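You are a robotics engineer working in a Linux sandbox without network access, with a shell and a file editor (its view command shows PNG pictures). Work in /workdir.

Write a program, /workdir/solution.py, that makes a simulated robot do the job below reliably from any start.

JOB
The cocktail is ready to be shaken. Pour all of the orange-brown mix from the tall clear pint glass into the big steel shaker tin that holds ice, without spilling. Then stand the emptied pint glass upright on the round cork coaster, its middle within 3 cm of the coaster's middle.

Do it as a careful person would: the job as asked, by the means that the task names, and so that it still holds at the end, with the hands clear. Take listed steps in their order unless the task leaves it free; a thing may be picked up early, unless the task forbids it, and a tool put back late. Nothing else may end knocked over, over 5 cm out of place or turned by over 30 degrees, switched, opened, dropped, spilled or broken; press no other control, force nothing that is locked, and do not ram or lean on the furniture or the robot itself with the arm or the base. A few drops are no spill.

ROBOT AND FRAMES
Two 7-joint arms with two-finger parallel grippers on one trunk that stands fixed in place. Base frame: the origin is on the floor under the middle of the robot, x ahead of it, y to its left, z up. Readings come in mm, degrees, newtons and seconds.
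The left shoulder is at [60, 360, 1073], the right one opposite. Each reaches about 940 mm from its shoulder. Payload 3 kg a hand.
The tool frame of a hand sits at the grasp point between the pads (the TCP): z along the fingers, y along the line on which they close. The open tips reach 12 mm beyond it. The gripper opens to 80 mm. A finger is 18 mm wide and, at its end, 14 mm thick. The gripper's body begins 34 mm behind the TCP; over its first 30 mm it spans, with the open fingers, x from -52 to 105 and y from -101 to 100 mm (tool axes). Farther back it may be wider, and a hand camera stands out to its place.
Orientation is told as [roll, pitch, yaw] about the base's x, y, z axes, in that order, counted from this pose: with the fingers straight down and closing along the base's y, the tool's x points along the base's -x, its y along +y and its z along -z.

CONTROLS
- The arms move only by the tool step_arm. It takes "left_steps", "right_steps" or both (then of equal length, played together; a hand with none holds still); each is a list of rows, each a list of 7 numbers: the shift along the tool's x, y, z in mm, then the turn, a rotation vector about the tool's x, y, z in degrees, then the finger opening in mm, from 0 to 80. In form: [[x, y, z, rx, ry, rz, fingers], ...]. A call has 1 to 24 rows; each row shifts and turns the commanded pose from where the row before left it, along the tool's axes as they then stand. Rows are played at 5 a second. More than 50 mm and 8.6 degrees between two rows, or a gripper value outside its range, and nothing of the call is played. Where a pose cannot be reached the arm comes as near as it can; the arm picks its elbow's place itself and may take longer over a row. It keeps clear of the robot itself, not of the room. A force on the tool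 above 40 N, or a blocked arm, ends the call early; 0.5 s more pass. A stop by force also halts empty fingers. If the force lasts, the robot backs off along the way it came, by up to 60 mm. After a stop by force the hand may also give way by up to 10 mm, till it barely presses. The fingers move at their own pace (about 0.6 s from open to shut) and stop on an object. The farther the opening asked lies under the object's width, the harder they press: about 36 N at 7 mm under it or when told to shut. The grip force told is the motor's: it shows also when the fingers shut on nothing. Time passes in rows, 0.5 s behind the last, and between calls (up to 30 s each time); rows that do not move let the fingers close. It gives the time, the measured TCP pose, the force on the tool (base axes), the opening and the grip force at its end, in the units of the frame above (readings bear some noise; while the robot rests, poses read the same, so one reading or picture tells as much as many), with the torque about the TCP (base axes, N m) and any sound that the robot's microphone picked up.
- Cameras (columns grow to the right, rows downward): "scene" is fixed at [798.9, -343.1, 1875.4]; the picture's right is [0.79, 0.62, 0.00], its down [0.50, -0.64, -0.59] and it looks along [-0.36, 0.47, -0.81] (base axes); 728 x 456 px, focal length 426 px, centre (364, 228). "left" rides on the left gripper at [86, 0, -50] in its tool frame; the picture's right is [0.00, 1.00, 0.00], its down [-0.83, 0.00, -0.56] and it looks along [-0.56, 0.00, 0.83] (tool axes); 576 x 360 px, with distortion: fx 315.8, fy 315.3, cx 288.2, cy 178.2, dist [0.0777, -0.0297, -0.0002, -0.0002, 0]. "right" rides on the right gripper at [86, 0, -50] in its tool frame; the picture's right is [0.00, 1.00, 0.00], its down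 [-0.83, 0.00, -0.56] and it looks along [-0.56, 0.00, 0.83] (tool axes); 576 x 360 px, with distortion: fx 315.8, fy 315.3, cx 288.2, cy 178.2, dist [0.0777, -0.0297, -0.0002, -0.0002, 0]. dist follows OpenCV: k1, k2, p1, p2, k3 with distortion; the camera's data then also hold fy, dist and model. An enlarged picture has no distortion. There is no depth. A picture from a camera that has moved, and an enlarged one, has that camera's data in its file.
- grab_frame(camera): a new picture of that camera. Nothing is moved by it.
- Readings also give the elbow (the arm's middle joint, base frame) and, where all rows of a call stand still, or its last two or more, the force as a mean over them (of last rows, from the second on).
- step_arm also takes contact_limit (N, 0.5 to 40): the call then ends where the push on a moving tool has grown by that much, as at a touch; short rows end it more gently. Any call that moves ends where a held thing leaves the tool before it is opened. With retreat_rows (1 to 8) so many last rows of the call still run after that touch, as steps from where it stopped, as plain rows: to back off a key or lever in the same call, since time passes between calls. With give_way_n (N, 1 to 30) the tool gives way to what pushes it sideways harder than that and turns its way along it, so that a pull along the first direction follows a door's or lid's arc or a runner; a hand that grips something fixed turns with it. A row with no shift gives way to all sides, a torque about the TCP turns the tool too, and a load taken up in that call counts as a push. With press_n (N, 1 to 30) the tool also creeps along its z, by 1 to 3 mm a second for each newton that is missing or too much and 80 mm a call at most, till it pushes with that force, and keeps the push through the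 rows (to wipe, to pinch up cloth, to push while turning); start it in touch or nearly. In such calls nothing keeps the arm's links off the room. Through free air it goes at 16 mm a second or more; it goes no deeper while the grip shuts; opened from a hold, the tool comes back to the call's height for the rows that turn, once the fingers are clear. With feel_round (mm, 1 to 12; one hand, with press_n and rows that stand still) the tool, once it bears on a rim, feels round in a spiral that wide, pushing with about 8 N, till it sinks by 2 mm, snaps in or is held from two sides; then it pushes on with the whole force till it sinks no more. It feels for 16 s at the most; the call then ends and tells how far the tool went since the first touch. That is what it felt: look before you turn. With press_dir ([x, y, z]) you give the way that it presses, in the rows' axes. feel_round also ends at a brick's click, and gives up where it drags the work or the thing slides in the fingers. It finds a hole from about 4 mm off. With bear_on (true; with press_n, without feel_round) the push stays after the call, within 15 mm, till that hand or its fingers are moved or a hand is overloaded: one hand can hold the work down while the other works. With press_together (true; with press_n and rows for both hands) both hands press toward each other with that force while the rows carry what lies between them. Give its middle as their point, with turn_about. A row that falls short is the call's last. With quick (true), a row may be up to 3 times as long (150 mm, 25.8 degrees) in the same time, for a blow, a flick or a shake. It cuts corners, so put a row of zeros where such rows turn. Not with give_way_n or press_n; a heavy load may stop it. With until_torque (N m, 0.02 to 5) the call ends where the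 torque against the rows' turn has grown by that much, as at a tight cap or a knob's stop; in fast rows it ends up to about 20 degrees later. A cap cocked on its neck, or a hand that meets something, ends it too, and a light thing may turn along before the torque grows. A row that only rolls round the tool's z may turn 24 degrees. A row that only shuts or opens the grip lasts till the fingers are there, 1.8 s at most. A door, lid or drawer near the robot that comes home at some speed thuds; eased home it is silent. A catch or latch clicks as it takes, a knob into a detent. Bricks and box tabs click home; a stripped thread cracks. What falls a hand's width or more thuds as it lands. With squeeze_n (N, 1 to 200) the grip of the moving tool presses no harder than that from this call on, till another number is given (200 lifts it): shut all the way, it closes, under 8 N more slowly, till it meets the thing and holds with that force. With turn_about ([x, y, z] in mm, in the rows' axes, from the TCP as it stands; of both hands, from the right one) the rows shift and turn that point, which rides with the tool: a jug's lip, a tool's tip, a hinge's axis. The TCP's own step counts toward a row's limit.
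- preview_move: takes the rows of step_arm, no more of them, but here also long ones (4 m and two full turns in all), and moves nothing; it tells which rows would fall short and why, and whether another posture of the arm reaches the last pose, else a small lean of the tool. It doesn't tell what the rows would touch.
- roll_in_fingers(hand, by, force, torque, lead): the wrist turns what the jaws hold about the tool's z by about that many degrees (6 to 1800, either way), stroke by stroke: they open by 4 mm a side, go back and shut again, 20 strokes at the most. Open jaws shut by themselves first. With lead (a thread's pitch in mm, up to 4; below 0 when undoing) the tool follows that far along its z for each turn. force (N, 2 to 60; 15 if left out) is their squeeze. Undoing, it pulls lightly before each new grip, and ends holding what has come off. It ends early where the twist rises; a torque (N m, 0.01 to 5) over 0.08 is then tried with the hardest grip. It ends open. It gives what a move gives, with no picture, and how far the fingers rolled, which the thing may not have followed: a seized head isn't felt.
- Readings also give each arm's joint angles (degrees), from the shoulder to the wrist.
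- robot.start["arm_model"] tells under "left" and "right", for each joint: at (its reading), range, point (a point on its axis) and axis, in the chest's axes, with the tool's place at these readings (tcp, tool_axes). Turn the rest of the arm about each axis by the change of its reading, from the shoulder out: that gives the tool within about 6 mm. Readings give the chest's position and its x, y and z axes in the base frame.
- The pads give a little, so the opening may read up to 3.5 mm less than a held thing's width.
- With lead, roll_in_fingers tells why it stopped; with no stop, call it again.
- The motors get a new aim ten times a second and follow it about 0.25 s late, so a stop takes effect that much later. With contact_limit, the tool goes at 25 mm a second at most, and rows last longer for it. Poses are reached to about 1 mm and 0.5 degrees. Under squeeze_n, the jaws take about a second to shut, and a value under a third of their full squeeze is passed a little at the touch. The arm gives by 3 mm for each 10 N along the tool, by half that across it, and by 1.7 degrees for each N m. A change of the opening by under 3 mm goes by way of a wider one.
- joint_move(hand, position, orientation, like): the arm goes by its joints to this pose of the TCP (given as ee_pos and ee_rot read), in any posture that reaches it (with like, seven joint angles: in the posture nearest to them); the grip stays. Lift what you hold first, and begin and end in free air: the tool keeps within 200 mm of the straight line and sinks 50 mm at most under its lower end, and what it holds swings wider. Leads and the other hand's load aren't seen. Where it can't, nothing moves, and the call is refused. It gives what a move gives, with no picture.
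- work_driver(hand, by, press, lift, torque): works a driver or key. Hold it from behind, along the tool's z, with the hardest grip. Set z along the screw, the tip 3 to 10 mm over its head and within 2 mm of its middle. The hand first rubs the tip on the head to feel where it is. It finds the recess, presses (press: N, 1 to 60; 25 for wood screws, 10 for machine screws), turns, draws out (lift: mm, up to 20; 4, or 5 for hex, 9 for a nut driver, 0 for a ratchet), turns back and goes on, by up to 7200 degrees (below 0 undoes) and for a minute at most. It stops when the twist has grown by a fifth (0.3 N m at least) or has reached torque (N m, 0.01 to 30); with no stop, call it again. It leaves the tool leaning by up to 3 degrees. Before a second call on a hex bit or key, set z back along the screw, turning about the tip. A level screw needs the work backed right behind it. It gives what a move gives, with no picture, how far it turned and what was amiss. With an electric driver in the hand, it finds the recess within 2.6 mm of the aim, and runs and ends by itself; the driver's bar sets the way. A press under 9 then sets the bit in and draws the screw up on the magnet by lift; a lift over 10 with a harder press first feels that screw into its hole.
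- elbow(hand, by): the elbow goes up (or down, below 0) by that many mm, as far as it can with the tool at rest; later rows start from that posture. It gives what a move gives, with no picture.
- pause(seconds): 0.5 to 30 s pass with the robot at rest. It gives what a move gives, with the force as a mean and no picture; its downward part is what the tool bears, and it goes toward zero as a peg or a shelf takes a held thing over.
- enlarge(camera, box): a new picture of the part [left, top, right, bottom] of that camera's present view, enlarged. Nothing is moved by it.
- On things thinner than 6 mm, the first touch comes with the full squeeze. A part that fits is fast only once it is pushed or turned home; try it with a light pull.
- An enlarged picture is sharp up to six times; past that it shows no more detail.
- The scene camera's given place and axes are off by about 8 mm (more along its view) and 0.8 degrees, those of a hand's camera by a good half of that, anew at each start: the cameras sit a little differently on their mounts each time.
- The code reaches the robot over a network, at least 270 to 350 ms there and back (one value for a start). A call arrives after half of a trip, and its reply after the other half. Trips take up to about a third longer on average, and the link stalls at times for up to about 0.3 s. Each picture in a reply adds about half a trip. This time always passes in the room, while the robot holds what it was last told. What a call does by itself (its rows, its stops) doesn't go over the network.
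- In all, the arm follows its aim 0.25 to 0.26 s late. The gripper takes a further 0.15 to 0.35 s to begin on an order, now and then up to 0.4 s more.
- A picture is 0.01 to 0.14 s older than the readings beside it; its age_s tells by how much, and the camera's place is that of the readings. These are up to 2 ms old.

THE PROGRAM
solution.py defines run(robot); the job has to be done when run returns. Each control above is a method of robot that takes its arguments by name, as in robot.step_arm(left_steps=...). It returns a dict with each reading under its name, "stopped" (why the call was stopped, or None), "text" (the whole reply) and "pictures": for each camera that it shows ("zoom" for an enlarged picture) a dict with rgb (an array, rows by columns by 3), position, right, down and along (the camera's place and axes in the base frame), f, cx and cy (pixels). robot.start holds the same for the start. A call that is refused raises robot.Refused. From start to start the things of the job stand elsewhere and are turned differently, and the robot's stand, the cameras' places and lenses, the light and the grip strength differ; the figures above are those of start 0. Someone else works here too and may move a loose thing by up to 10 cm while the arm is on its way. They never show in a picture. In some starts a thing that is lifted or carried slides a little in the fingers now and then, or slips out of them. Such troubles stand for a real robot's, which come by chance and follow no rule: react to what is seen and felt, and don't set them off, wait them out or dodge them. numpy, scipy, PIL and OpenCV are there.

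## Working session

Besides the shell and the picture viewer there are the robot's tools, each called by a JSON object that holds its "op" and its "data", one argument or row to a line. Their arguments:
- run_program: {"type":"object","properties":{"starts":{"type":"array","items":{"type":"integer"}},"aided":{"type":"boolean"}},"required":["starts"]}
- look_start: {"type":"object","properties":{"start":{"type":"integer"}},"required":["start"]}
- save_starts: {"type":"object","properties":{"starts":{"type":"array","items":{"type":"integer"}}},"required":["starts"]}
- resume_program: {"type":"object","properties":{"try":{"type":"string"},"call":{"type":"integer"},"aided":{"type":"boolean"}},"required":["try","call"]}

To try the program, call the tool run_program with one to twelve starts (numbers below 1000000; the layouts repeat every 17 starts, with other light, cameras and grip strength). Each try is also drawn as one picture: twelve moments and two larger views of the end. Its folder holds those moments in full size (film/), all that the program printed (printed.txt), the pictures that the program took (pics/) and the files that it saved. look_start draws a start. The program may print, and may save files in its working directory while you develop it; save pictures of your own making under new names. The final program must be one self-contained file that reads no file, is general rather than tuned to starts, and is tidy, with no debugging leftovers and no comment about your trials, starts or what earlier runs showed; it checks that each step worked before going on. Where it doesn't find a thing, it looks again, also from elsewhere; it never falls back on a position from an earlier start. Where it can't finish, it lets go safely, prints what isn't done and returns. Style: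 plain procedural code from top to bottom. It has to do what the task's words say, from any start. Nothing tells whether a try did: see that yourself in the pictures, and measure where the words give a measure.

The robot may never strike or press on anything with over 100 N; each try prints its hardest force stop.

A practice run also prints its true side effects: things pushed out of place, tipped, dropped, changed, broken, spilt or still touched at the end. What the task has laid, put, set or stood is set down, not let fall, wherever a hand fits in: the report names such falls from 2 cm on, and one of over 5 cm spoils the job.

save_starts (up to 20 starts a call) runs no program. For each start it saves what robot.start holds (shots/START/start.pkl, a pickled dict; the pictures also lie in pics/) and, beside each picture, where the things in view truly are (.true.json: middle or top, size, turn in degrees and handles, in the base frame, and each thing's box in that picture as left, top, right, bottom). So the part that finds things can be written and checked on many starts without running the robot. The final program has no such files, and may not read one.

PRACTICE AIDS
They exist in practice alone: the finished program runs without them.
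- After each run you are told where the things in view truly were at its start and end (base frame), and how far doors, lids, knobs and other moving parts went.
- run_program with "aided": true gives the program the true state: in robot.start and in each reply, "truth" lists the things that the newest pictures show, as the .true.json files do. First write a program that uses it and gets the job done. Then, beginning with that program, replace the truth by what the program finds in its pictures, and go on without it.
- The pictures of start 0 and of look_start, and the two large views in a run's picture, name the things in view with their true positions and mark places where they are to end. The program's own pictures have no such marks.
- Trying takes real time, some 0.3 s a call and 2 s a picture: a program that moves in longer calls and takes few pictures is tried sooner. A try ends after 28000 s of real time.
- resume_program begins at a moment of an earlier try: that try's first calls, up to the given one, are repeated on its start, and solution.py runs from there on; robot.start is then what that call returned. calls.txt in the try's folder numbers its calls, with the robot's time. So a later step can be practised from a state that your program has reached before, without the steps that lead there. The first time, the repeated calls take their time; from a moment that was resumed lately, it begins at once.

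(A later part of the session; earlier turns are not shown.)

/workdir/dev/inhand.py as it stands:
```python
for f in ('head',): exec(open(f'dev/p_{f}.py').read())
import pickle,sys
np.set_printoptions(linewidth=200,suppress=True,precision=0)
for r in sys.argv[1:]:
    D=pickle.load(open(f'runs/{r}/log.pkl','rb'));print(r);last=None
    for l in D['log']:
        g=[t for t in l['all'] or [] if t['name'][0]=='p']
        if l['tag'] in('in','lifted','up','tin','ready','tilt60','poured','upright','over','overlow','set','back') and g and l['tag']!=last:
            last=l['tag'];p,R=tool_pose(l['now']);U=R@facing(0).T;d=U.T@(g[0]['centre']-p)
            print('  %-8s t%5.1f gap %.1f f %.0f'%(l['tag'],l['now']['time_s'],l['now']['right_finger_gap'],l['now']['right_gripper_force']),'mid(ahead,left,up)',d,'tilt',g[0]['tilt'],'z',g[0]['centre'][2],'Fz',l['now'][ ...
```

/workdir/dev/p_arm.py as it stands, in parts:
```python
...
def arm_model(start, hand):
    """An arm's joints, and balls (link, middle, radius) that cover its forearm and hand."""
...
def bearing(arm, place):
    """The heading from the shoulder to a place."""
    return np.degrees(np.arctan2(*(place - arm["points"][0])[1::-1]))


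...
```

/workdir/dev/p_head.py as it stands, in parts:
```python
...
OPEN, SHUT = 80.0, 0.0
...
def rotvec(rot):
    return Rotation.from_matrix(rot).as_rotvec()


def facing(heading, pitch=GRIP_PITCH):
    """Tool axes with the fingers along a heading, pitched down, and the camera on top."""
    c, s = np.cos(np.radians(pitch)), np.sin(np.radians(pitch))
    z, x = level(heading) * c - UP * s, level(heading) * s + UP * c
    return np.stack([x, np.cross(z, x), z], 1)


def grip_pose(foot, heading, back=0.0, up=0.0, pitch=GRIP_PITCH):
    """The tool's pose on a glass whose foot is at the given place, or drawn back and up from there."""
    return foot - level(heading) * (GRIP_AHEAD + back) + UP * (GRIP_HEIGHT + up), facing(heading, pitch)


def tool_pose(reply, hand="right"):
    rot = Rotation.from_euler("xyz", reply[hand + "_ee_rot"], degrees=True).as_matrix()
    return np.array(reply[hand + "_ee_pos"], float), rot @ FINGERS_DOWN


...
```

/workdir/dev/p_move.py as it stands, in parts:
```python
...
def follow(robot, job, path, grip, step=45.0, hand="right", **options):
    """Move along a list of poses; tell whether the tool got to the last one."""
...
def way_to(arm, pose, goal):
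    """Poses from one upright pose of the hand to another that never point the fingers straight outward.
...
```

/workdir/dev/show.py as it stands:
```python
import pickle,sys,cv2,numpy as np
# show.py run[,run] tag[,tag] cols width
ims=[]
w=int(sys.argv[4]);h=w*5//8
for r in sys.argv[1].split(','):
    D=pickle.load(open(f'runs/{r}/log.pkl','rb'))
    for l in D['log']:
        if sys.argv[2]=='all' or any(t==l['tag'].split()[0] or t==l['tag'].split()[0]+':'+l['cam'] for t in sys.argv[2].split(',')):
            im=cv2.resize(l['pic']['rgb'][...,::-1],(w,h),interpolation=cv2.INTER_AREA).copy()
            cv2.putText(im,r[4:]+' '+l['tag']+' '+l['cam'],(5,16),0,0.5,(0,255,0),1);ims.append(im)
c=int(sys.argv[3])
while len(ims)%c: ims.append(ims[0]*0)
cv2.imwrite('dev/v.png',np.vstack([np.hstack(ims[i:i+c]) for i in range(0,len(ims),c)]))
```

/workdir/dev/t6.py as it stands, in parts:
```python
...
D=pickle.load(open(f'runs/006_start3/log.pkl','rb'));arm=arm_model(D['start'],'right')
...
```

View /workdir/dev/v.png

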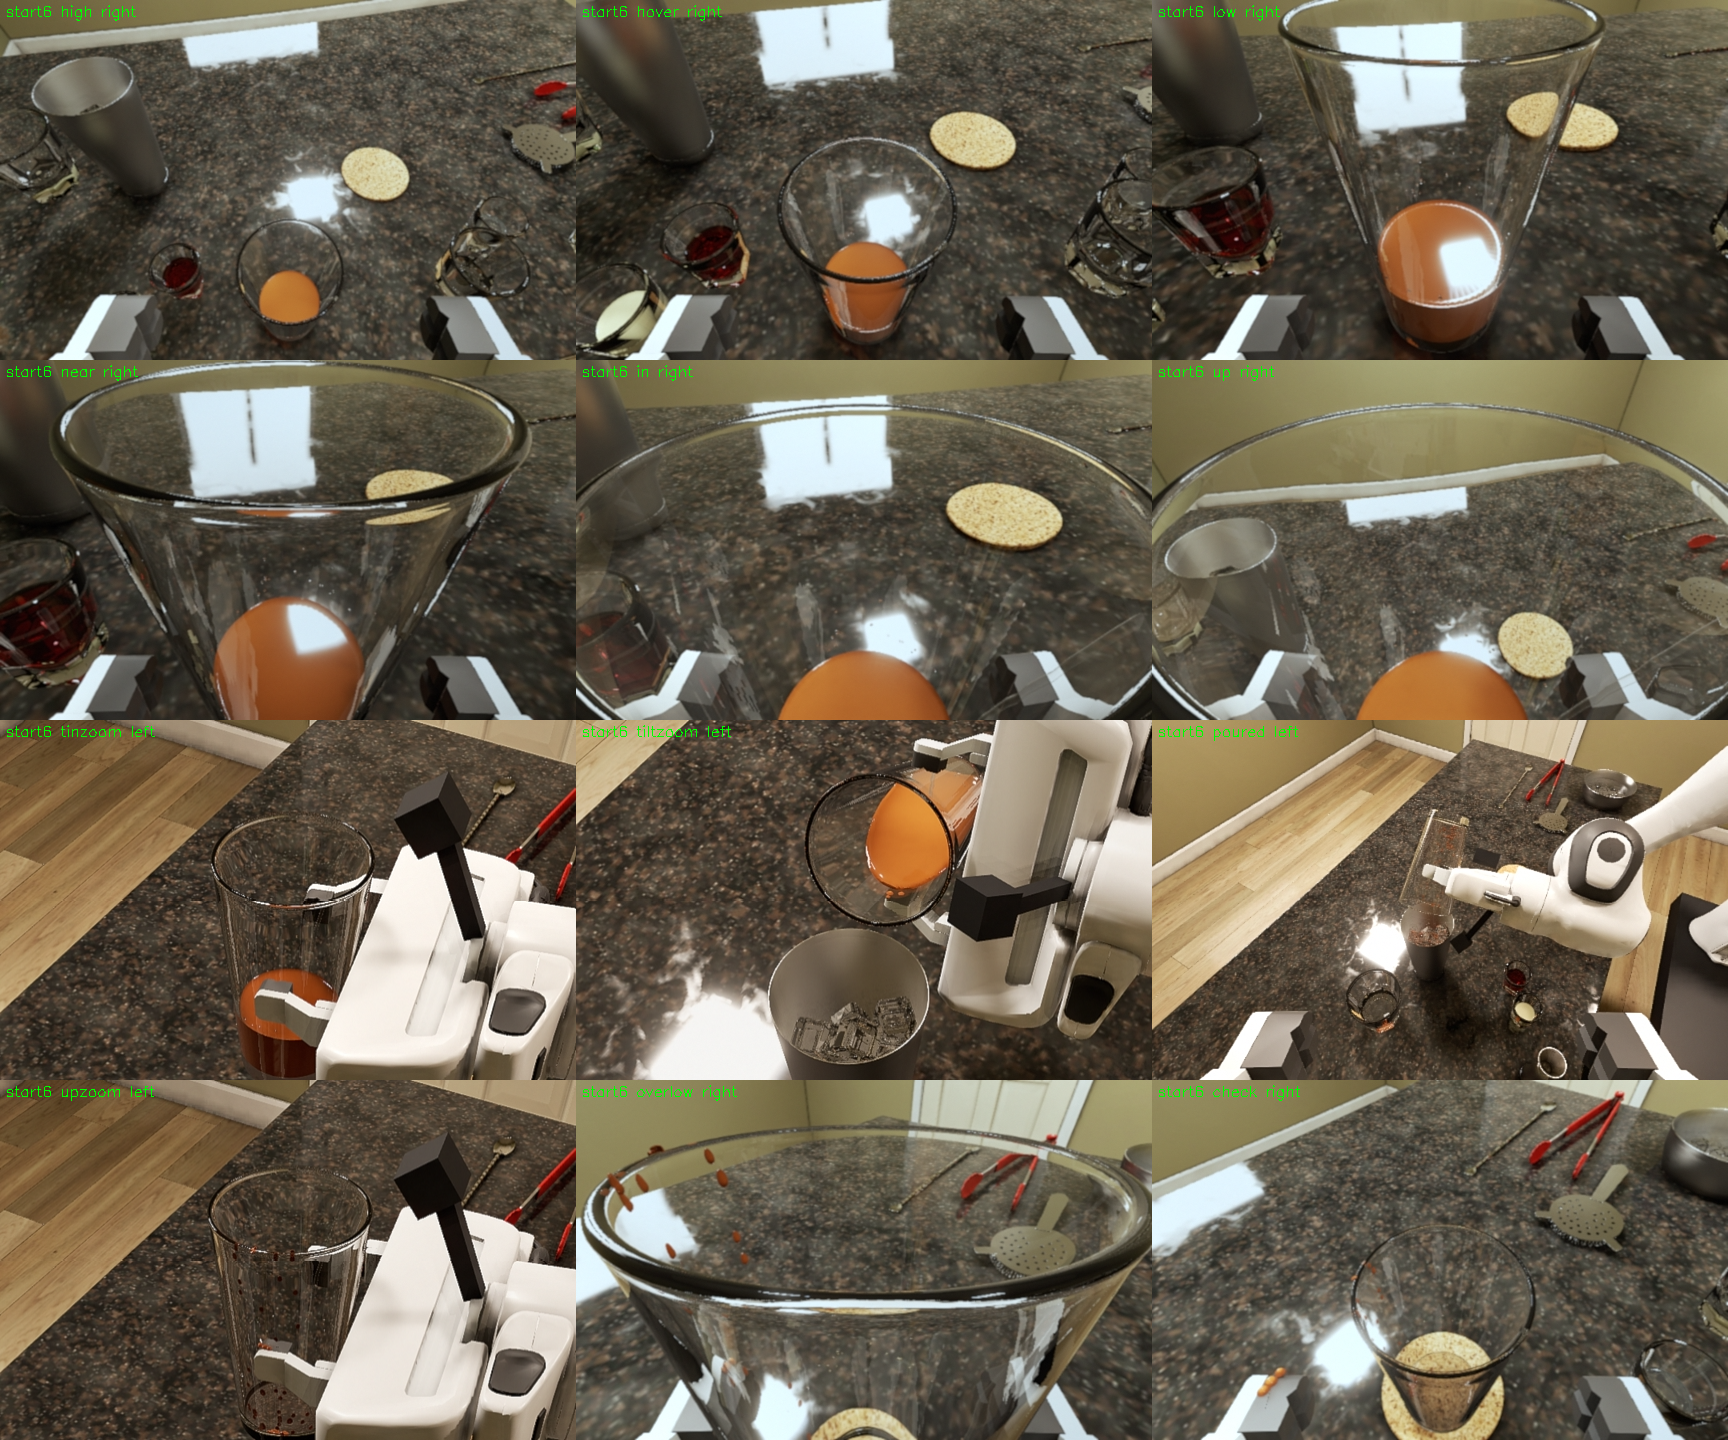

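{"op": "run_program", "data": {
  "starts": [3,4,8,11,12,16,27,41,52],
  "aided": true
}}

```text
start 3: the program ran to its end; ended at 119 s after 65 calls; force stops 0; side effects: none; picture: runs/013_start3/film.png
truly, at the start (base frame, mm): pint mixing glass middle [660.0, 104.0, 983.0], turned -63.0 degrees; steel shaker tin middle [675.0, 265.0, 999.0], turned 90.0 degrees; coaster middle [607.0, -216.0, 913.0], turned -109.0 degrees; bottle cap middle [430.0, 478.0, 1163.0], turned 68.0 degrees; bottle cap middle [530.0, 528.0, 1206.0], turned 60.0 degrees
truly, at the end (base frame, mm): pint mixing glass middle [605.0, -212.0, 989.0], turned 66.0 degrees; steel shaker tin middle [675.0, 265.0, 999.0], turned 90.0 degrees; coaster middle [607.0, -216.0, 913.0], turned -109.0 degrees; bottle cap middle [530.0, 528.0, 1206.0], turned 60.0 degrees; bottle cap middle [430.0, 478.0, 1163.0], turned 68.0 degrees; syrup shot glass middle [481.0, -161.0, 943.0], turned 62.0 degrees; small rocks glass middle [434.0, -106.0, 949.0], turned 102.0 degrees; bottle cap middle [415.0, 588.0, 1136.0], turned 75.0 degrees; coil cocktail strainer middle [601.0, -387.0, 917.0], turned -89.0 degrees; small rocks glass middle [438.0, -295.0, 949.0], turned 120.0 degrees; bottle cap middle [540.0, 650.0, 1116.0], turned 70.0 degrees; ice cube middle [657.0, 242.0, 1040.0], turned -133.0 degrees; ice cube middle [659.0, 243.0, 1018.0], turned -45.0 degrees; red bitter bottle middle [530.0, 528.0, 1061.0], turned 60.0 degrees; ice cube middle [689.0, 243.0, 1008.0], turned -48.0 degrees; ice cube middle [647.0, 265.0, 1034.0], turned -155.0 degrees
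gaps [75.7, 75.7, 75.7, 75.2, 75.0, 75.0, 75.0, 74.6]

start 4: the program ran to its end; ended at 35 s after 20 calls; force stops 0; side effects: none; picture: runs/013_start4/film.png
truly, at the start (base frame, mm): pint mixing glass middle [399.0, 75.0, 983.0], turned -43.0 degrees; steel shaker tin middle [625.0, 265.0, 999.0], turned 90.0 degrees; coaster middle [639.0, -24.0, 913.0], turned 137.0 degrees; bottle cap middle [380.0, 478.0, 1163.0], turned 68.0 degrees; bottle cap middle [480.0, 528.0, 1206.0], turned 60.0 degrees; bottle cap middle [365.0, 588.0, 1136.0], turned 75.0 degrees; syrup shot glass middle [431.0, -161.0, 943.0], turned 62.0 degrees; small rocks glass middle [384.0, -106.0, 949.0], turned 102.0 degrees; ice cube middle [617.0, 270.0, 1049.0], turned 173.0 degrees; ice cube middle [597.0, 265.0, 1034.0], turned -155.0 degrees; ice cube middle [607.0, 242.0, 1040.0], turned -134.0 degrees; ice cube middle [609.0, 291.0, 1034.0], turned 122.0 degrees; tall dark rum bottle middle [380.0, 478.0, 1040.0], turned 68.0 degrees
truly, at the end (base frame, mm): pint mixing glass middle [399.0, 75.0, 983.0], turned -43.0 degrees; steel shaker tin middle [625.0, 265.0, 999.0], turned 90.0 degrees; coaster middle [639.0, -24.0, 913.0], turned 137.0 degrees; red bitter shot glass middle [455.0, 211.0, 943.0], turned 82.0 degrees; lime shot glass middle [415.0, 264.0, 943.0], turned 60.0 degrees; bottle cap middle [480.0, 528.0, 1206.0], turned 60.0 degrees; small rocks glass middle [384.0, -106.0, 949.0], turned 102.0 degrees; steel jigger middle [362.0, 348.0, 971.0], turned 90.0 degrees; ice cube middle [607.0, 242.0, 1040.0], turned -134.0 degrees; ice cube middle [597.0, 265.0, 1034.0], turned -155.0 degrees; bottle cap middle [380.0, 478.0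, 1163.0], turned 68.0 degrees; ice cube middle [609.0, 243.0, 1018.0], turned -45.0 degrees; syrup shot glass middle [431.0, -161.0, 943.0], turned 62.0 degrees; ice cube middle [617.0, 270.0, 1049.0], turned 173.0 degrees; ice cube middle [609.0, 291.0, 1034.0], turned 122.0 degrees; ice cube middle [625.0, 264.0, 1007.0], turned 43.0 degrees
FAILED hover None [332.4, 103.3, 1095.4] 80.1

start 8: the program ran to its end; ended at 112 s after 63 calls; force stops 0; side effects: none; picture: runs/013_start8/film.png
truly, at the start (base frame, mm): pint mixing glass middle [522.0, -34.0, 983.0], turned -101.0 degrees; steel shaker tin middle [675.0, 215.0, 999.0], turned 90.0 degrees; coaster middle [599.0, -193.0, 913.0], turned -117.0 degrees; bottle cap middle [430.0, 428.0, 1163.0], turned 68.0 degrees
truly, at the end (base frame, mm): pint mixing glass middle [599.0, -188.0, 989.0], turned 10.0 degrees; steel shaker tin middle [675.0, 215.0, 999.0], turned 90.0 degrees; coaster middle [599.0, -194.0, 913.0], turned -117.0 degrees; bottle cap middle [530.0, 478.0, 1206.0], turned 60.0 degrees; bottle cap middle [430.0, 428.0, 1163.0], turned 68.0 degrees; syrup shot glass middle [481.0, -211.0, 943.0], turned 62.0 degrees; small rocks glass middle [434.0, -156.0, 949.0], turned 102.0 degrees; bottle cap middle [415.0, 538.0, 1136.0], turned 75.0 degrees; ice cube middle [657.0, 192.0, 1040.0], turned -133.0 degrees; ice cube middle [647.0, 215.0, 1034.0], turned -155.0 degrees; ice cube middle [667.0, 219.0, 1049.0], turned 171.0 degrees; ice cube middle [689.0, 193.0, 1008.0], turned -48.0 degrees; small rocks glass middle [438.0, -345.0, 949.0], turned 120.0 degrees; red bitter shot glass middle [505.0, 161.0, 943.0], turned 82.0 degrees; coil cocktail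 strainer middle [601.0, -437.0, 917.0], turned -89.0 degrees; ice cube middle [659.0, 241.0, 1034.0], turned 121.0 degrees
gaps [75.8, 75.8, 75.5, 74.1, 74.1, 74.1, 74.1, 74.1]

start 11: the program ran to its end; ended at 94 s after 61 calls; force stops 0; side effects: none; picture: runs/013_start11/film.png
truly, at the start (base frame, mm): pint mixing glass middle [459.0, 52.0, 983.0], turned -13.0 degrees; steel shaker tin middle [725.0, 165.0, 999.0], turned 90.0 degrees; coaster middle [700.0, -144.0, 913.0], turned -119.0 degrees; bottle cap middle [480.0, 378.0, 1163.0], turned 68.0 degrees; small rocks glass middle [484.0, -206.0, 949.0], turned 102.0 degrees; syrup shot glass middle [531.0, -261.0, 943.0], turned 62.0 degrees
truly, at the end (base frame, mm): pint mixing glass middle [699.0, -143.0, 989.0], turned -34.0 degrees; steel shaker tin middle [725.0, 165.0, 999.0], turned 90.0 degrees; coaster middle [700.0, -144.0, 913.0], turned -119.0 degrees; bottle cap middle [580.0, 428.0, 1206.0], turned 60.0 degrees; bottle cap middle [480.0, 378.0, 1163.0], turned 68.0 degrees; ice cube middle [707.0, 142.0, 1040.0], turned -133.0 degrees; ice cube middle [739.0, 143.0, 1008.0], turned -48.0 degrees; small rocks glass middle [484.0, -206.0, 949.0], turned 102.0 degrees; syrup shot glass middle [531.0, -261.0, 943.0], turned 62.0 degrees; red bitter shot glass middle [555.0, 111.0, 943.0], turned 82.0 degrees; lime shot glass middle [516.0, 164.0, 943.0], turned 60.0 degrees; bottle cap middle [690.0, 465.0, 1061.0], turned 65.0 degrees; red bitter bottle middle [580.0, 428.0, 1061.0], turned 60.0 degrees; small rocks glass middle [488.0, -395.0, 949.0], turned 120.0 degrees
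truly, parts that move: glass cabinet drawer slides from 0 (shut) to 475 (open) mm: 0 at the start, 0 to 0 on the way, 0 at the end
gaps [75.5, 75.5, 75.0, 74.5, 74.5, 74.5, 74.5, 73.7]

start 12: the program ran to its end; ended at 117 s after 63 calls; force stops 0; side effects: none; picture: runs/013_start12/film.png
truly, at the start (base frame, mm): pint mixing glass middle [632.0, 38.0, 983.0], turned -144.0 degrees; steel shaker tin middle [675.0, 215.0, 999.0], turned 90.0 degrees; coaster middle [602.0, -216.0, 913.0], turned -47.0 degrees; bottle cap middle [430.0, 428.0, 1163.0], turned 68.0 degrees; syrup shot glass middle [481.0, -211.0, 943.0], turned 62.0 degrees
truly, at the end (base frame, mm): pint mixing glass middle [600.0, -217.0, 989.0], turned 2.0 degrees; steel shaker tin middle [675.0, 215.0, 999.0], turned 90.0 degrees; coaster middle [602.0, -216.0, 913.0], turned -47.0 degrees; bottle cap middle [530.0, 478.0, 1206.0], turned 60.0 degrees; syrup shot glass middle [481.0, -211.0, 943.0], turned 62.0 degrees; small rocks glass middle [434.0, -156.0, 949.0], turned 102.0 degrees; bottle cap middle [540.0, 600.0, 1116.0], turned 70.0 degrees; ice cube middle [657.0, 192.0, 1040.0], turned -133.0 degrees; small rocks glass middle [438.0, -345.0, 949.0], turned 120.0 degrees; coil cocktail strainer middle [601.0, -437.0, 917.0], turned -89.0 degrees; ice cube middle [689.0, 193.0, 1008.0], turned -48.0 degrees; bottle cap middle [640.0, 515.0, 1061.0], turned 65.0 degrees; red bitter shot glass middle [505.0, 161.0, 943.0], turned 82.0 degrees; red bitter bottle middle [530.0, 478.0, 1061.0], turned 60.0 degrees
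gaps [76.1, 76.1, 76.1, 76.1, 75.8, 75.7, 75.7, 75.7]

start 16: the program ran to its end; ended at 115 s after 64 calls; force stops 0; side effects: none; picture: runs/013_start16/film.png
truly, at the start (base frame, mm): pint mixing glass middle [528.0, 37.0, 983.0], turned -131.0 degrees; steel shaker tin middle [625.0, 215.0, 999.0], turned 90.0 degrees; coaster middle [609.0, -254.0, 913.0], turned -72.0 degrees; bottle cap middle [480.0, 478.0, 1206.0], turned 60.0 degrees; bottle cap middle [380.0, 428.0, 1163.0], turned 68.0 degrees; ice cube middle [617.0, 219.0, 1049.0], turned 173.0 degrees; ice cube middle [607.0, 192.0, 1040.0], turned -134.0 degrees; ice cube middle [597.0, 215.0, 1034.0], turned -155.0 degrees; ice cube middle [609.0, 240.0, 1034.0], turned 122.0 degrees; ice cube middle [631.0, 219.0, 1029.0], turned 40.0 degrees; bottle cap middle [365.0, 538.0, 1136.0], turned 75.0 degrees; ice cube middle [651.0, 218.0, 1019.0], turned 52.0 degrees; ice cube middle [625.0, 214.0, 1007.0], turned 43.0 degrees; ice cube middle [638.0, 239.0, 1009.0], turned 69.0 degrees; ice cube middle [639.0, 193.0, 1008.0], turned -48.0 degrees; red bitter bottle middle [480.0, 478.0, 1061.0], turned 60.0 degrees
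truly, at the end (base frame, mm): pint mixing glass middle [617.0, -241.0, 989.0], turned -4.0 degrees; steel shaker tin middle [625.0, 215.0, 999.0], turned 90.0 degrees; coaster middle [608.0, -254.0, 913.0], turned -72.0 degrees; bottle cap middle [480.0, 478.0, 1206.0], turned 60.0 degrees; bottle cap middle [380.0, 428.0, 1163.0], turned 68.0 degrees; syrup shot glass middle [431.0, -211.0, 943.0], turned 62.0 degrees; bottle cap middle [365.0, 538.0, 1136.0], turned 75.0 degrees; small rocks glass middle [384.0, -156.0, 949.0], turned 102.0 degrees; coil cocktail strainer middle [551.0, -437.0, 917.0], turned -89.0 degrees; bottle cap middle [590.0, 515.0, 1061.0], turned 65.0 degrees; small rocks glass middle [388.0, -345.0, 949.0], turned 120.0 degrees; ice cube middle [607.0, 192.0, 1040.0], turned -133.0 degrees; ice cube middle [639.0, 193.0, 1008.0], turned -48.0 degrees; red bitter bottle middle [480.0, 478.0, 1061.0], turned 60.0 degrees
gaps [76.2, 76.2, 76.1, 75.6, 75.6, 75.4, 75.1, 75.1]

start 27: the program ran to its end; ended at 114 s after 63 calls; force stops 0; side effects: none; picture: runs/013_start27/film.png
truly, at the start (base frame, mm): pint mixing glass middle [607.0, 92.0, 983.0], turned -170.0 degrees; steel shaker tin middle [675.0, 215.0, 999.0], turned 90.0 degrees; coaster middle [572.0, -54.0, 913.0], turned -111.0 degrees; bottle cap middle [430.0, 428.0, 1163.0], turned 68.0 degrees; bottle cap middle [530.0, 478.0, 1206.0], turned 60.0 degrees; bottle cap middle [415.0, 538.0, 1136.0], turned 75.0 degrees; ice cube middle [667.0, 219.0, 1049.0], turned 173.0 degrees; ice cube middle [647.0, 215.0, 1034.0], turned -155.0 degrees; ice cube middle [659.0, 240.0, 1034.0], turned 122.0 degrees; tall dark rum bottle middle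 [430.0, 428.0, 1040.0], turned 68.0 degrees; ice cube middle [657.0, 192.0, 1040.0], turned -134.0 degrees; red bitter bottle middle [530.0, 478.0, 1061.0], turned 60.0 degrees; steel jigger middle [412.0, 297.0, 971.0], turned 90.0 degrees; ice cube middle [681.0, 219.0, 1029.0], turned 40.0 degrees; bottle cap middle [540.0, 600.0, 1116.0], turned 70.0 degrees; bottle cap middle [640.0, 515.0, 1061.0], turned 65.0 degrees
truly, at the end (base frame, mm): pint mixing glass middle [571.0, -51.0, 989.0], turned 31.0 degrees; steel shaker tin middle [675.0, 215.0, 999.0], turned 90.0 degrees; coaster middle [572.0, -54.0, 913.0], turned -111.0 degrees; bottle cap middle [530.0, 478.0, 1206.0], turned 60.0 degrees; bottle cap middle [430.0, 428.0, 1163.0], turned 68.0 degrees; ice cube middle [657.0, 192.0, 1040.0], turned -133.0 degrees; small rocks glass middle [434.0, -156.0, 949.0], turned 102.0 degrees; red bitter shot glass middle [505.0, 161.0, 943.0], turned 82.0 degrees; bottle cap middle [415.0, 538.0, 1136.0], turned 75.0 degrees; syrup shot glass middle [481.0, -211.0, 943.0], turned 62.0 degrees; lime shot glass middle [466.0, 214.0, 943.0], turned 60.0 degrees; bottle cap middle [540.0, 600.0, 1116.0], turned 70.0 degrees; steel jigger middle [412.0, 297.0, 971.0], turned 90.0 degrees; bottle cap middle [640.0, 515.0, 1061.0], turned 65.0 degrees; red bitter bottle middle [530.0, 478.0, 1061.0], turned 60.0 degrees; small rocks glass middle [438.0, -345.0, 949.0], turned 120.0 degrees
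gaps [76.0, 76.0, 76.0, 76.0, 76.1, 76.0, 76.0, 76.0]

start 41: the program ran to its end; ended at 97 s after 61 calls; force stops 0; side effects: none; picture: runs/013_start41/film.png
truly, at the start (base frame, mm): pint mixing glass middle [407.0, -36.0, 983.0], turned 44.0 degrees; steel shaker tin middle [675.0, 215.0, 999.0], turned 90.0 degrees; coaster middle [645.0, -204.0, 913.0], turned 166.0 degrees; bottle cap middle [530.0, 478.0, 1206.0], turned 60.0 degrees; bottle cap middle [430.0, 428.0, 1163.0], turned 68.0 degrees; ice cube middle [667.0, 220.0, 1049.0], turned 173.0 degrees; ice cube middle [657.0, 192.0, 1040.0], turned -134.0 degrees; ice cube middle [659.0, 241.0, 1034.0], turned 122.0 degrees; ice cube middle [681.0, 219.0, 1029.0], turned 40.0 degrees; ice cube middle [701.0, 219.0, 1019.0], turned 52.0 degrees; ice cube middle [688.0, 239.0, 1009.0], turned 69.0 degrees; ice cube middle [689.0, 193.0, 1008.0], turned -48.0 degrees; bottle cap middle [415.0, 538.0, 1136.0], turned 75.0 degrees; steel jigger middle [412.0, 298.0, 971.0], turned 90.0 degrees; tall dark rum bottle middle [430.0, 428.0, 1040.0], turned 68.0 degrees; red bitter bottle middle [530.0, 478.0, 1061.0], turned 60.0 degrees
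truly, at the end (base frame, mm): pint mixing glass middle [644.0, -202.0, 989.0], turned 32.0 degrees; steel shaker tin middle [675.0, 215.0, 999.0], turned 90.0 degrees; coaster middle [645.0, -204.0, 913.0], turned 166.0 degrees; bottle cap middle [530.0, 478.0, 1206.0], turned 60.0 degrees; syrup shot glass middle [481.0, -211.0, 943.0], turned 62.0 degrees; small rocks glass middle [434.0, -156.0, 949.0], turned 102.0 degrees; bottle cap middle [540.0, 600.0, 1116.0], turned 70.0 degrees; ice cube middle [657.0, 192.0, 1040.0], turned -133.0 degrees; ice cube middle [689.0, 193.0, 1008.0], turned -48.0 degrees; small rocks glass middle [438.0, -345.0, 949.0], turned 120.0 degrees; coil cocktail strainer middle [601.0, -437.0, 917.0], turned -89.0 degrees; bottle cap middle [640.0, 515.0, 1061.0], turned 65.0 degrees; red bitter shot glass middle [505.0, 161.0, 943.0], turned 82.0 degrees; red bitter bottle middle [530.0, 478.0, 1061.0], turned 60.0 degrees
gaps [75.8, 75.8, 75.8, 76.8, 76.7, 76.7, 76.7, 75.5]

start 52: the program ran to its end; ended at 103 s after 62 calls; force stops 0; side effects: none; picture: runs/013_start52/film.png
truly, at the start (base frame, mm): pint mixing glass middle [470.0, -26.0, 983.0], turned -67.0 degrees; steel shaker tin middle [675.0, 215.0, 999.0], turned 90.0 degrees; coaster middle [588.0, -147.0, 913.0], turned -2.0 degrees; bottle cap middle [430.0, 428.0, 1163.0], turned 68.0 degrees; bottle cap middle [530.0, 478.0, 1206.0], turned 60.0 degrees; ice cube middle [657.0, 192.0, 1040.0], turned -134.0 degrees; ice cube middle [667.0, 220.0, 1049.0], turned 173.0 degrees; ice cube middle [647.0, 215.0, 1034.0], turned -155.0 degrees; ice cube middle [659.0, 241.0, 1034.0], turned 122.0 degrees; ice cube middle [681.0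, 219.0, 1029.0], turned 40.0 degrees; steel jigger middle [412.0, 298.0, 971.0], turned 90.0 degrees; syrup shot glass middle [481.0, -211.0, 943.0], turned 62.0 degrees; ice cube middle [701.0, 219.0, 1019.0], turned 52.0 degrees; ice cube middle [689.0, 193.0, 1008.0], turned -48.0 degrees; ice cube middle [688.0, 239.0, 1009.0], turned 69.0 degrees; red bitter shot glass middle [505.0, 161.0, 943.0], turned 82.0 degrees
truly, at the end (base frame, mm): pint mixing glass middle [587.0, -148.0, 989.0], turned 105.0 degrees; steel shaker tin middle [675.0, 215.0, 999.0], turned 90.0 degrees; coaster middle [588.0, -147.0, 913.0], turned -2.0 degrees; bottle cap middle [530.0, 478.0, 1206.0], turned 60.0 degrees; bottle cap middle [430.0, 428.0, 1163.0], turned 68.0 degrees; syrup shot glass middle [481.0, -211.0, 943.0], turned 62.0 degrees; bottle cap middle [415.0, 538.0, 1136.0], turned 75.0 degrees; small rocks glass middle [434.0, -156.0, 949.0], turned 102.0 degrees; coil cocktail strainer middle [601.0, -437.0, 917.0], turned -89.0 degrees; bottle cap middle [540.0, 600.0, 1116.0], turned 70.0 degrees; small rocks glass middle [438.0, -345.0, 949.0], turned 120.0 degrees; bottle cap middle [640.0, 515.0, 1061.0], turned 65.0 degrees; red bitter bottle middle [530.0, 478.0, 1061.0], turned 60.0 degrees; ice cube middle [657.0, 192.0, 1040.0], turned -133.0 degrees; ice cube middle [689.0, 193.0, 1008.0], turned -48.0 degrees
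gaps [76.2, 76.2, 76.2, 76.2, 76.2, 76.2, 76.2, 76.2]
```

```bash
cd /workdir; python3 dev/inhand.py $(cd runs; ls -d 013*) | grep -v -E "^  (in|back|set|tilt60|overlow) " | cut -c1-82
```

```text
013_start11
  lifted   t 44.1 gap 75.5 f 37 mid(ahead,left,up) [ 8. -0. -8.] tilt 0 z 1003.0 F
  up       t 47.3 gap 75.0 f 34 mid(ahead,left,up) [ 8. -0. -4.] tilt 1 z 1194.0 F
  tin      t 50.1 gap 74.5 f 33 mid(ahead,left,up) [ 7. -0. -2.] tilt 2 z 1193.0 F
  ready    t 53.6 gap 74.5 f 33 mid(ahead,left,up) [ 8. -1. -2.] tilt 2 z 1085.0 F
  poured   t 64.9 gap 74.5 f 33 mid(ahead,left,up) [ 8. -0. -2.] tilt 135 z 1196.0
  upright  t 72.5 gap 74.5 f 34 mid(ahead,left,up) [ 8. -0. -2.] tilt 2 z 1196.0 F
  over     t 78.3 gap 73.7 f 32 mid(ahead,left,up) [8. 0. 1.] tilt 3 z 1197.0 Fz -
013_start12
  lifted   t 53.9 gap 76.1 f 22 mid(ahead,left,up) [ 7. -0. -8.] tilt 0 z 1003.0 F
  up       t 57.1 gap 76.1 f 22 mid(ahead,left,up) [ 7.  0. -8.] tilt 0 z 1189.0 F
  tin      t 68.8 gap 76.1 f 22 mid(ahead,left,up) [ 8.  0. -9.] tilt 0 z 1190.0 F
  ready    t 72.5 gap 76.0 f 22 mid(ahead,left,up) [ 7.  1. -9.] tilt 0 z 1085.0 F
  poured   t 84.5 gap 75.7 f 22 mid(ahead,left,up) [ 7.  0. -9.] tilt 134 z 1199.0
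  upright  t 92.1 gap 75.7 f 22 mid(ahead,left,up) [ 8.  1. -9.] tilt 1 z 1187.0 F
  over     t100.3 gap 75.7 f 21 mid(ahead,left,up) [ 8. -0. -9.] tilt 1 z 1188.0 F
013_start16
  lifted   t 52.0 gap 76.2 f 41 mid(ahead,left,up) [ 5. -0. -9.] tilt 0 z 1003.0 F
  up       t 55.2 gap 76.1 f 40 mid(ahead,left,up) [ 5. -0. -9.] tilt 0 z 1188.0 F
  tin      t 65.8 gap 75.6 f 39 mid(ahead,left,up) [ 6.  1. -8.] tilt 0 z 1188.0 F
  ready    t 69.3 gap 75.6 f 40 mid(ahead,left,up) [ 6. -0. -9.] tilt 0 z 1081.0 F
  poured   t 81.2 gap 75.4 f 39 mid(ahead,left,up) [ 6.  0. -9.] tilt 135 z 1201.0
  upright  t 88.8 gap 75.1 f 41 mid(ahead,left,up) [ 6.  0. -5.] tilt 2 z 1192.0 F
  over     t 98.7 gap 75.1 f 40 mid(ahead,left,up) [ 5.  1. -5.] tilt 2 z 1191.0 F
013_start27
  lifted   t 53.8 gap 76.0 f 28 mid(ahead,left,up) [ 7.  0. -8.] tilt 0 z 1003.0 F
  up       t 57.0 gap 76.0 f 28 mid(ahead,left,up) [ 7. -0. -8.] tilt 0 z 1189.0 F
  tin      t 68.7 gap 76.0 f 28 mid(ahead,left,up) [ 7. -0. -8.] tilt 0 z 1188.0 F
  ready    t 72.4 gap 76.0 f 28 mid(ahead,left,up) [ 7.  0. -8.] tilt 0 z 1085.0 F
  poured   t 84.3 gap 76.0 f 28 mid(ahead,left,up) [ 7.  1. -8.] tilt 135 z 1197.0
  upright  t 92.1 gap 76.0 f 28 mid(ahead,left,up) [ 7.  0. -7.] tilt 1 z 1189.0 F
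  over     t 97.2 gap 76.0 f 28 mid(ahead,left,up) [ 7.  0. -8.] tilt 0 z 1189.0 F
013_start3
  lifted   t 53.6 gap 75.7 f 45 mid(ahead,left,up) [ 7.  0. -8.] tilt 0 z 1003.0 F
  up       t 56.7 gap 75.7 f 45 mid(ahead,left,up) [ 7.  0. -7.] tilt 0 z 1188.0 F
  tin      t 69.9 gap 75.2 f 43 mid(ahead,left,up) [ 8.  0. -6.] tilt 1 z 1190.0 F
  ready    t 73.4 gap 75.2 f 43 mid(ahead,left,up) [ 8. -0. -5.] tilt 1 z 1083.0 F
  poured   t 85.0 gap 75.0 f 42 mid(ahead,left,up) [ 9.  0. -4.] tilt 133 z 1196.0
  upright  t 92.8 gap 75.0 f 41 mid(ahead,left,up) [ 9.  0. -5.] tilt 3 z 1189.0 F
  over     t102.3 gap 74.6 f 40 mid(ahead,left,up) [ 9. -0. -3.] tilt 4 z 1193.0 F
013_start4
013_start41
  lifted   t 44.2 gap 75.8 f 23 mid(ahead,left,up) [ 6. -0. -8.] tilt 0 z 1004.0 F
  up       t 47.4 gap 75.8 f 22 mid(ahead,left,up) [ 6.  1. -9.] tilt 0 z 1188.0 F
  tin      t 51.3 gap 76.8 f 23 mid(ahead,left,up) [  7.   1. -14.] tilt 3 z 1183.
  ready    t 54.4 gap 76.7 f 23 mid(ahead,left,up) [  8.   0. -14.] tilt 3 z 1085.
  poured   t 66.0 gap 76.7 f 23 mid(ahead,left,up) [  8.   0. -14.] tilt 135 z 119
  upright  t 73.8 gap 76.7 f 23 mid(ahead,left,up) [  8.   1. -14.] tilt 3 z 1182.
  over     t 81.4 gap 75.5 f 23 mid(ahead,left,up) [11. -0. -8.] tilt 6 z 1188.0 F
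013_start52
  lifted   t 45.0 gap 76.2 f 22 mid(ahead,left,up) [ 7. -0. -9.] tilt 0 z 1003.0 F
  up       t 48.2 gap 76.2 f 22 mid(ahead,left,up) [ 7.  0. -9.] tilt 0 z 1187.0 F
  tin      t 51.4 gap 76.2 f 22 mid(ahead,left,up) [ 8.  0. -9.] tilt 0 z 1187.0 F
  ready    t 55.0 gap 76.2 f 22 mid(ahead,left,up) [ 7.  0. -9.] tilt 0 z 1084.0 F
  poured   t 66.9 gap 76.2 f 22 mid(ahead,left,up) [ 8.  0. -9.] tilt 135 z 1198.0
  upright  t 74.5 gap 76.2 f 22 mid(ahead,left,up) [ 8.  0. -9.] tilt 0 z 1189.0 F
  over     t 87.3 gap 76.2 f 22 mid(ahead,left,up) [ 7. -0. -9.] tilt 0 z 1188.0 F
013_start8
  lifted   t 51.3 gap 75.8 f 32 mid(ahead,left,up) [ 7. -0. -7.] tilt 0 z 1004.0 F
  up       t 54.4 gap 75.5 f 30 mid(ahead,left,up) [ 7.  0. -6.] tilt 0 z 1193.0 F
  tin      t 64.5 gap 74.1 f 26 mid(ahead,left,up) [11. -0.  0.] tilt 5 z 1197.0 F
  ready    t 68.0 gap 74.1 f 27 mid(ahead,left,up) [10.  0. -0.] tilt 7 z 1083.0 F
  poured   t 79.7 gap 74.1 f 26 mid(ahead,left,up) [11. -0.  0.] tilt 134 z 1198.0
  upright  t 87.4 gap 74.1 f 26 mid(ahead,left,up) [11. -0.  1.] tilt 7 z 1200.0 F
  over     t 95.9 gap 74.1 f 26 mid(ahead,left,up) [10.  0. -1.] tilt 7 z 1198.0 F
```

```bash
cd /workdir; tail -5 runs/013_start4/log.txt | cut -c1-230; python3 -c "
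import pickle;D=pickle.load(open('runs/013_start4/log.pkl','rb'));print(D['log'][-1]['now']['text'][:700]);print(D['log'][-1]['aim'][0])"; tail -9 runs/013_start16/log.txt | cut -c1-300;python3 dev/show.py 013_start16 overlow,set,back,check 2 576
```

```text
survey5 True 28.0 [362.2, -102.1, 1329.8] err [-1.6 -2.1 -0.8] gap 80.1 F [0.4, 0.2, 0.6] q [45.1, -49.6, 7.1, 142.4, -51.4, 53.1, -108.9] None [([399.0, 75.0, 983.0], 0)]
best (np.float64(46.19540513830316), 285, np.float64(337.0785403717053)) [ 78.  21.  -3. 122. -81.  90. -36.]
high 32.1 [327.4, 105.5, 1207.0] err [-1.1  0.7  0. ] gap 80.1 F [1.3, 0.4, -0.5] q [31.3, 0.2, 50.2, 112.8, -66.0, 94.9, -63.4] None [([399.0, 75.0, 983.0], 0)]
bad 34.1 [332.4, 103.3, 1095.4] err [0. 0. 0.] gap 80.1 F [0.2, 0.4, -1.0] q [34.5, 11.8, 49.4, 119.4, -75.0, 98.1, -48.2] None [([399.0, 75.0, 983.0], 0)]
bad 34.1 [332.4, 103.3, 1095.4] err [0. 0. 0.] gap 80.1 F [0.2, 0.4, -1.0] q [34.5, 11.8, 49.4, 119.4, -75.0, 98.1, -48.2] None [([399.0, 75.0, 983.0], 0)]
time_s: 34.1
left_ee_pos: [510.4, 451.7, 1453.2]
left_ee_rot: [0.2, 71.8, 120.0]
left_force: [0.7, 1.1, 0.8]
left_torque: [-0.01, 0.0, -0.03]
left_finger_gap: 79.9
left_gripper_force: 0.1
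left_joint angles: [-18.7, -19.6, -14.7, 104.0, 67.2, 94.5, 93.8]
left_elbow: [23.5, 370.3, 1398.8]
right_ee_pos: [332.4, 103.3, 1095.4]
right_ee_rot: [-0.3, 74.6, 156.8]
right_force: [0.2, 0.4, -1.0]
right_torque: [-0.02, 0.0, -0.04]
right_finger_gap: 80.1
right_gripper_force: 0.0
right_joint angles: [34.5, 11.8, 49.4, 119.4, -75.0, 98.1, -48.2]
right_elbow: [121.1, -238.6, 1369.0]
right hand out of reach, approached as far as the arm can: row 3 (row 3: the arm would meet the other arm; short by 12.0 mm an
[ 332.4  103.3 1095.4]
upzoom 88.8 [647.3, 72.2, 1197.0] err [-1.  -0.8  0. ] gap 75.1 F [0.1, 0.4, -4.8] q [-31.4, 48.7, 89.3, 111.9, -144.7, 61.3, -75.4] None [([653.0, 74.0, 1192.0], 2)]
best (np.float64(52.22638057214135), 240, np.float64(250.94010587540325)) [ 33.  46.  -5.  79. -51. 124. -42.]
over 98.7 [610.8, -248.6, 1196.3] err [-0.3 -0.7 -1.7] gap 75.1 F [0.8, -0.1, -4.1] q [-6.4, 51.1, 65.8, 72.3, -102.8, 160.3, -57.0] None [([610.0, -254.0, 1191.0], 2)]
over 98.7 [610.8, -248.6, 1196.3] err [-0.3 -0.7 -1.7] gap 75.1 F [0.8, -0.1, -4.1] q [-6.4, 51.1, 65.8, 72.3, -102.8, 160.3, -57.0] None [([610.0, -254.0, 1191.0], 2)]
overlow 102.4 [611.4, -247.9, 1018.8] err [ 0.3 -0.  -1.4] gap 75.1 F [0.1, -0.1, -3.0] q [-9.1, 67.7, 68.1, 76.0, -96.0, 158.0, -32.8] None [([610.0, -253.0, 1014.0], 2)]
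set 105.4 [611.6, -248.1, 995.6] err [0. 0. 0.] gap 75.1 F [0.3, -0.8, -3.8] q [-8.6, 69.2, 66.7, 75.7, -95.0, 156.6, -30.8] stopped in row 8 (right hand): the force on the tool changed by as much as was asked; the commanded pose now lies on the row's line, as far along as the tool got [([610.0, -25
back 110.0 [628.0, -196.2, 995.7] err [-1.6 -0.1  0.1] gap 80.1 F [-0.4, 0.8, 0.2] q [4.4, 71.9, 60.8, 60.0, -99.4, 155.9, -39.2] None [([617.0, -241.0, 989.0], 0)]
check 112.3 [631.5, -186.7, 1088.2] err [-0.8 -0.3  0.2] gap 80.1 F [-0.3, -0.2, 0.3] q [3.5, 64.1, 66.5, 57.3, -97.2, 155.2, -43.1] None [([617.0, -241.0, 989.0], 0)]
end 114.5 [632.2, -180.6, 1212.6] err [-1.8  1.1 -0.4] gap 80.1 F [0.1, 1.1, 0.0] q [15.4, 58.1, 59.0, 37.9, -107.9, 155.0, -66.4] None [([617.0, -241.0, 989.0], 0)]
```

View /workdir/dev/v.png

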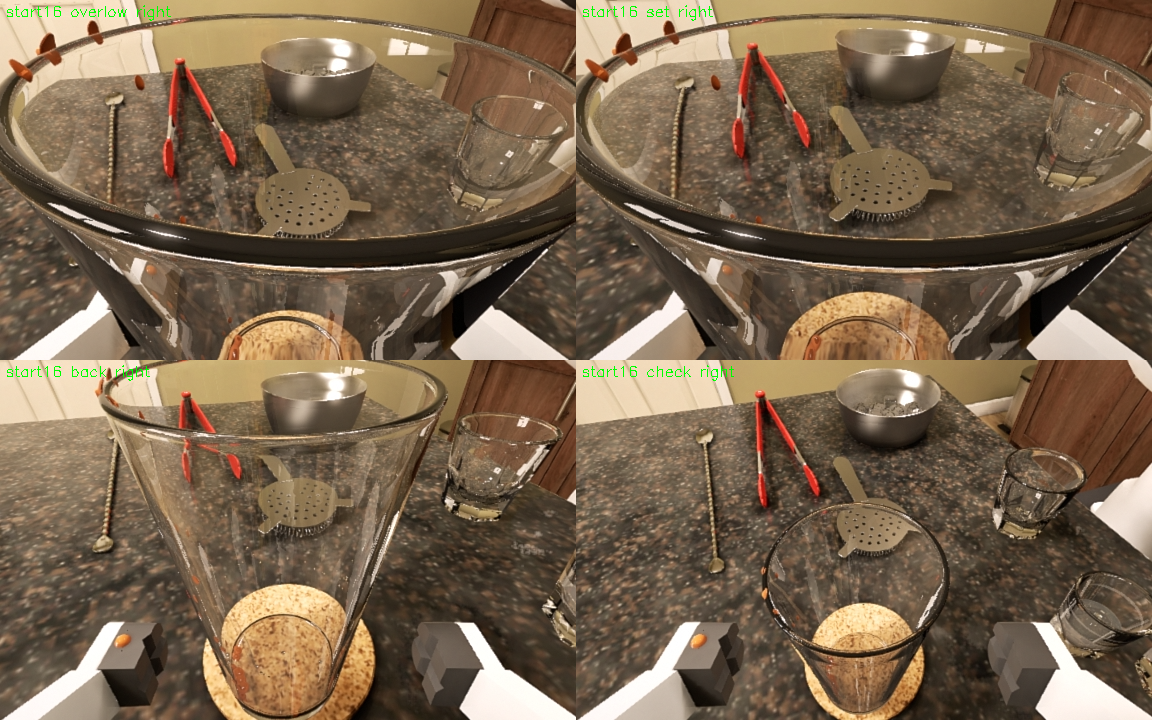

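```bash
cd /workdir; cat > dev/e6.py <<'E'
def run(robot):
    job={'now':robot.start,'right':tool_pose(robot.start),'left':tool_pose(robot.start,'left')};arm=arm_model(robot.start,'right')
    R=facing(-60,18);pose=(np.array([500,470,1550.])-R@[86,0,-50],R)
    follow(robot,job,[(np.array([450,420,1450.]),facing(210,90)),(np.array([500,450,1450.]),facing(270,60)),pose],OPEN,hand='left')
    R=facing(0,28);pose=(np.array([360,-100,1430.])-R@[86,0,-50],R)
    follow(robot,job,way_to(arm,job['right'],pose),OPEN)
    G=np.array([399,75,910.])
    import time
    def rows(path):
        (p,R),out=job['right'],[]
        for q,S in path: out.append([*map(float,R.T@(q-p)),*map(float,np.degrees(rotvec(R.T@S))),80]);p,R=q,S
        return out
    for s in (285,310,100,10):
        h=bearing(arm,G)+s;w=way_to(arm,job['right'],grip_pose(G,h,70,215,35));w=w[::-1][::3][::-1]
        path=w+[grip_pose(G,h,65,90,15),grip_pose(G,h,50,-10),grip_pose(G,h),grip_pose(G,h,0,205)]
        t=time.time()
        try:
            r=robot.preview_move(right_steps=rows(path));print(s,len(path),{k:v for k,v in r.items() if k not in('pictures','truth')},round(time.time()-t,1))
        except robot.Refused as e: print('REF',e)
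    h=bearing(arm,G)+310
    follow(robot,job,way_to(arm,job['right'],grip_pose(G,h,70,215,35)),OPEN);print(job['now']['right_elbow'],job['now']['right_joint angles'],job['now']['time_s'])
    for by in (300,300,-100,300):
        try:
            r=robot.elbow(hand='right',by=by);print(r['right_elbow'],r['right_joint angles'],r['right_ee_pos'],r['time_s'],r['stopped'],r['text'][-330:-150])
        except robot.Refused as e: print('REF',e)
E
cat dev/p_head.py dev/p_arm.py dev/p_move.py dev/e6.py > solution.py
```

```text
(no output)
```

{"op": "run_program", "data": {
  "starts": [4],
  "aided": true
}}

```text
start 4: the program ran to its end; ended at 24 s after 12 calls; force stops 0; side effects: none; picture: runs/014_start4/film.png
truly, at the start (base frame, mm): pint mixing glass middle [399.0, 75.0, 983.0], turned -43.0 degrees; steel shaker tin middle [625.0, 265.0, 999.0], turned 90.0 degrees; coaster middle [639.0, -24.0, 913.0], turned 137.0 degrees; bottle cap middle [380.0, 478.0, 1163.0], turned 68.0 degrees; bottle cap middle [480.0, 528.0, 1206.0], turned 60.0 degrees; bottle cap middle [365.0, 588.0, 1136.0], turned 75.0 degrees; syrup shot glass middle [431.0, -161.0, 943.0], turned 62.0 degrees; small rocks glass middle [384.0, -106.0, 949.0], turned 102.0 degrees; ice cube middle [617.0, 270.0, 1049.0], turned 173.0 degrees; ice cube middle [597.0, 265.0, 1034.0], turned -155.0 degrees; ice cube middle [607.0, 242.0, 1040.0], turned -134.0 degrees; ice cube middle [609.0, 291.0, 1034.0], turned 122.0 degrees; tall dark rum bottle middle [380.0, 478.0, 1040.0], turned 68.0 degrees
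truly, at the end (base frame, mm): pint mixing glass middle [399.0, 75.0, 983.0], turned -43.0 degrees; steel shaker tin middle [625.0, 265.0, 999.0], turned 90.0 degrees; coaster middle [639.0, -24.0, 913.0], turned 137.0 degrees; bottle cap middle [480.0, 528.0, 1206.0], turned 60.0 degrees; bottle cap middle [380.0, 478.0, 1163.0], turned 68.0 degrees; small rocks glass middle [384.0, -106.0, 949.0], turned 102.0 degrees; red bitter shot glass middle [455.0, 211.0, 943.0], turned 82.0 degrees; lime shot glass middle [415.0, 264.0, 943.0], turned 60.0 degrees; steel jigger middle [362.0, 348.0, 971.0], turned 90.0 degrees; bottle cap middle [365.0, 588.0, 1136.0], turned 75.0 degrees; syrup shot glass middle [431.0, -161.0, 943.0], turned 62.0 degrees; ice cube middle [607.0, 242.0, 1040.0], turned -134.0 degrees; ice cube middle [597.0, 265.0, 1034.0], turned -155.0 degrees; ice cube middle [609.0, 243.0, 1018.0], turned -45.0 degrees; bottle cap middle [490.0, 650.0, 1116.0], turned 70.0 degrees; ice cube middle [617.0, 270.0, 1049.0], turned 173.0 degrees
285 7 {'stopped': None, 'text': 'right hand would fall short: row 4, 5, 6, 7 (row 4: the arm would meet the other arm; short by 9.0 mm and 1.0 degrees; another posture of the arm reaches the last pose)', 'right hand would fall short': 'row 4, 5, 6, 7 (row 4: the arm would meet the other arm; short by 9.0 mm and 1.0 degrees; another posture of the arm reaches the last pose)'} 0.6
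310 6 {'stopped': None, 'text': 'every row is in reach', 'every row is in reach': ''} 0.3
100 16 {'stopped': None, 'text': 'every row is in reach', 'every row is in reach': ''} 0.3
10 18 {'stopped': None, 'text': 'every row is in reach', 'every row is in reach': ''} 0.4
[24.9, -384.5, 1395.8] [58.6, -21.3, 12.3, 132.3, -56.3, 58.9, -84.4] 16.2
[24.1, -385.1, 1396.3] [58.6, -21.3, 12.3, 132.3, -56.3, 58.9, -84.4] [322.5, 71.3, 1207.0] 17.4 None .0, 0.0, -0.02]
right_finger_gap: 80.1
right_gripper_force: 0.1
right_joint angles: [58.6, -21.3, 12.3, 132.3, -56.3, 58.9, -84.4]
right_elbow: [24.1, -385.1, 1396.3]
right hand ou
[24.1, -385.1, 1396.3] [58.6, -21.3, 12.3, 132.3, -56.3, 58.9, -84.4] [322.5, 71.3, 1207.0] 18.5 None 03, 0.02, 0.01]
right_finger_gap: 80.1
right_gripper_force: 0.2
right_joint angles: [58.6, -21.3, 12.3, 132.3, -56.3, 58.9, -84.4]
right_elbow: [24.1, -385.1, 1396.3]
right hand ou
[-158.5, -274.2, 1297.1] [-3.0, -51.7, 60.4, 136.7, -1.1, 38.2, -121.8] [322.7, 71.4, 1207.2] 21.1 None rce: [-0.3, 0.5, -0.7]
right_torque: [0.02, 0.02, -0.03]
right_finger_gap: 80.1
right_gripper_force: 0.1
right_joint angles: [-3.0, -51.7, 60.4, 136.7, -1.1, 38.2, -121.8]
right_el
[5.9, -381.2, 1394.2] [48.9, -22.5, 20.5, 132.7, -53.1, 56.2, -86.3] [322.2, 71.3, 1207.6] 23.5 None 01, 0.01]
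right_finger_gap: 80.1
right_gripper_force: 0.1
right_joint angles: [48.9, -22.5, 20.5, 132.7, -53.1, 56.2, -86.3]
right_elbow: [5.9, -381.2, 1394.2]
right hand out of re
```

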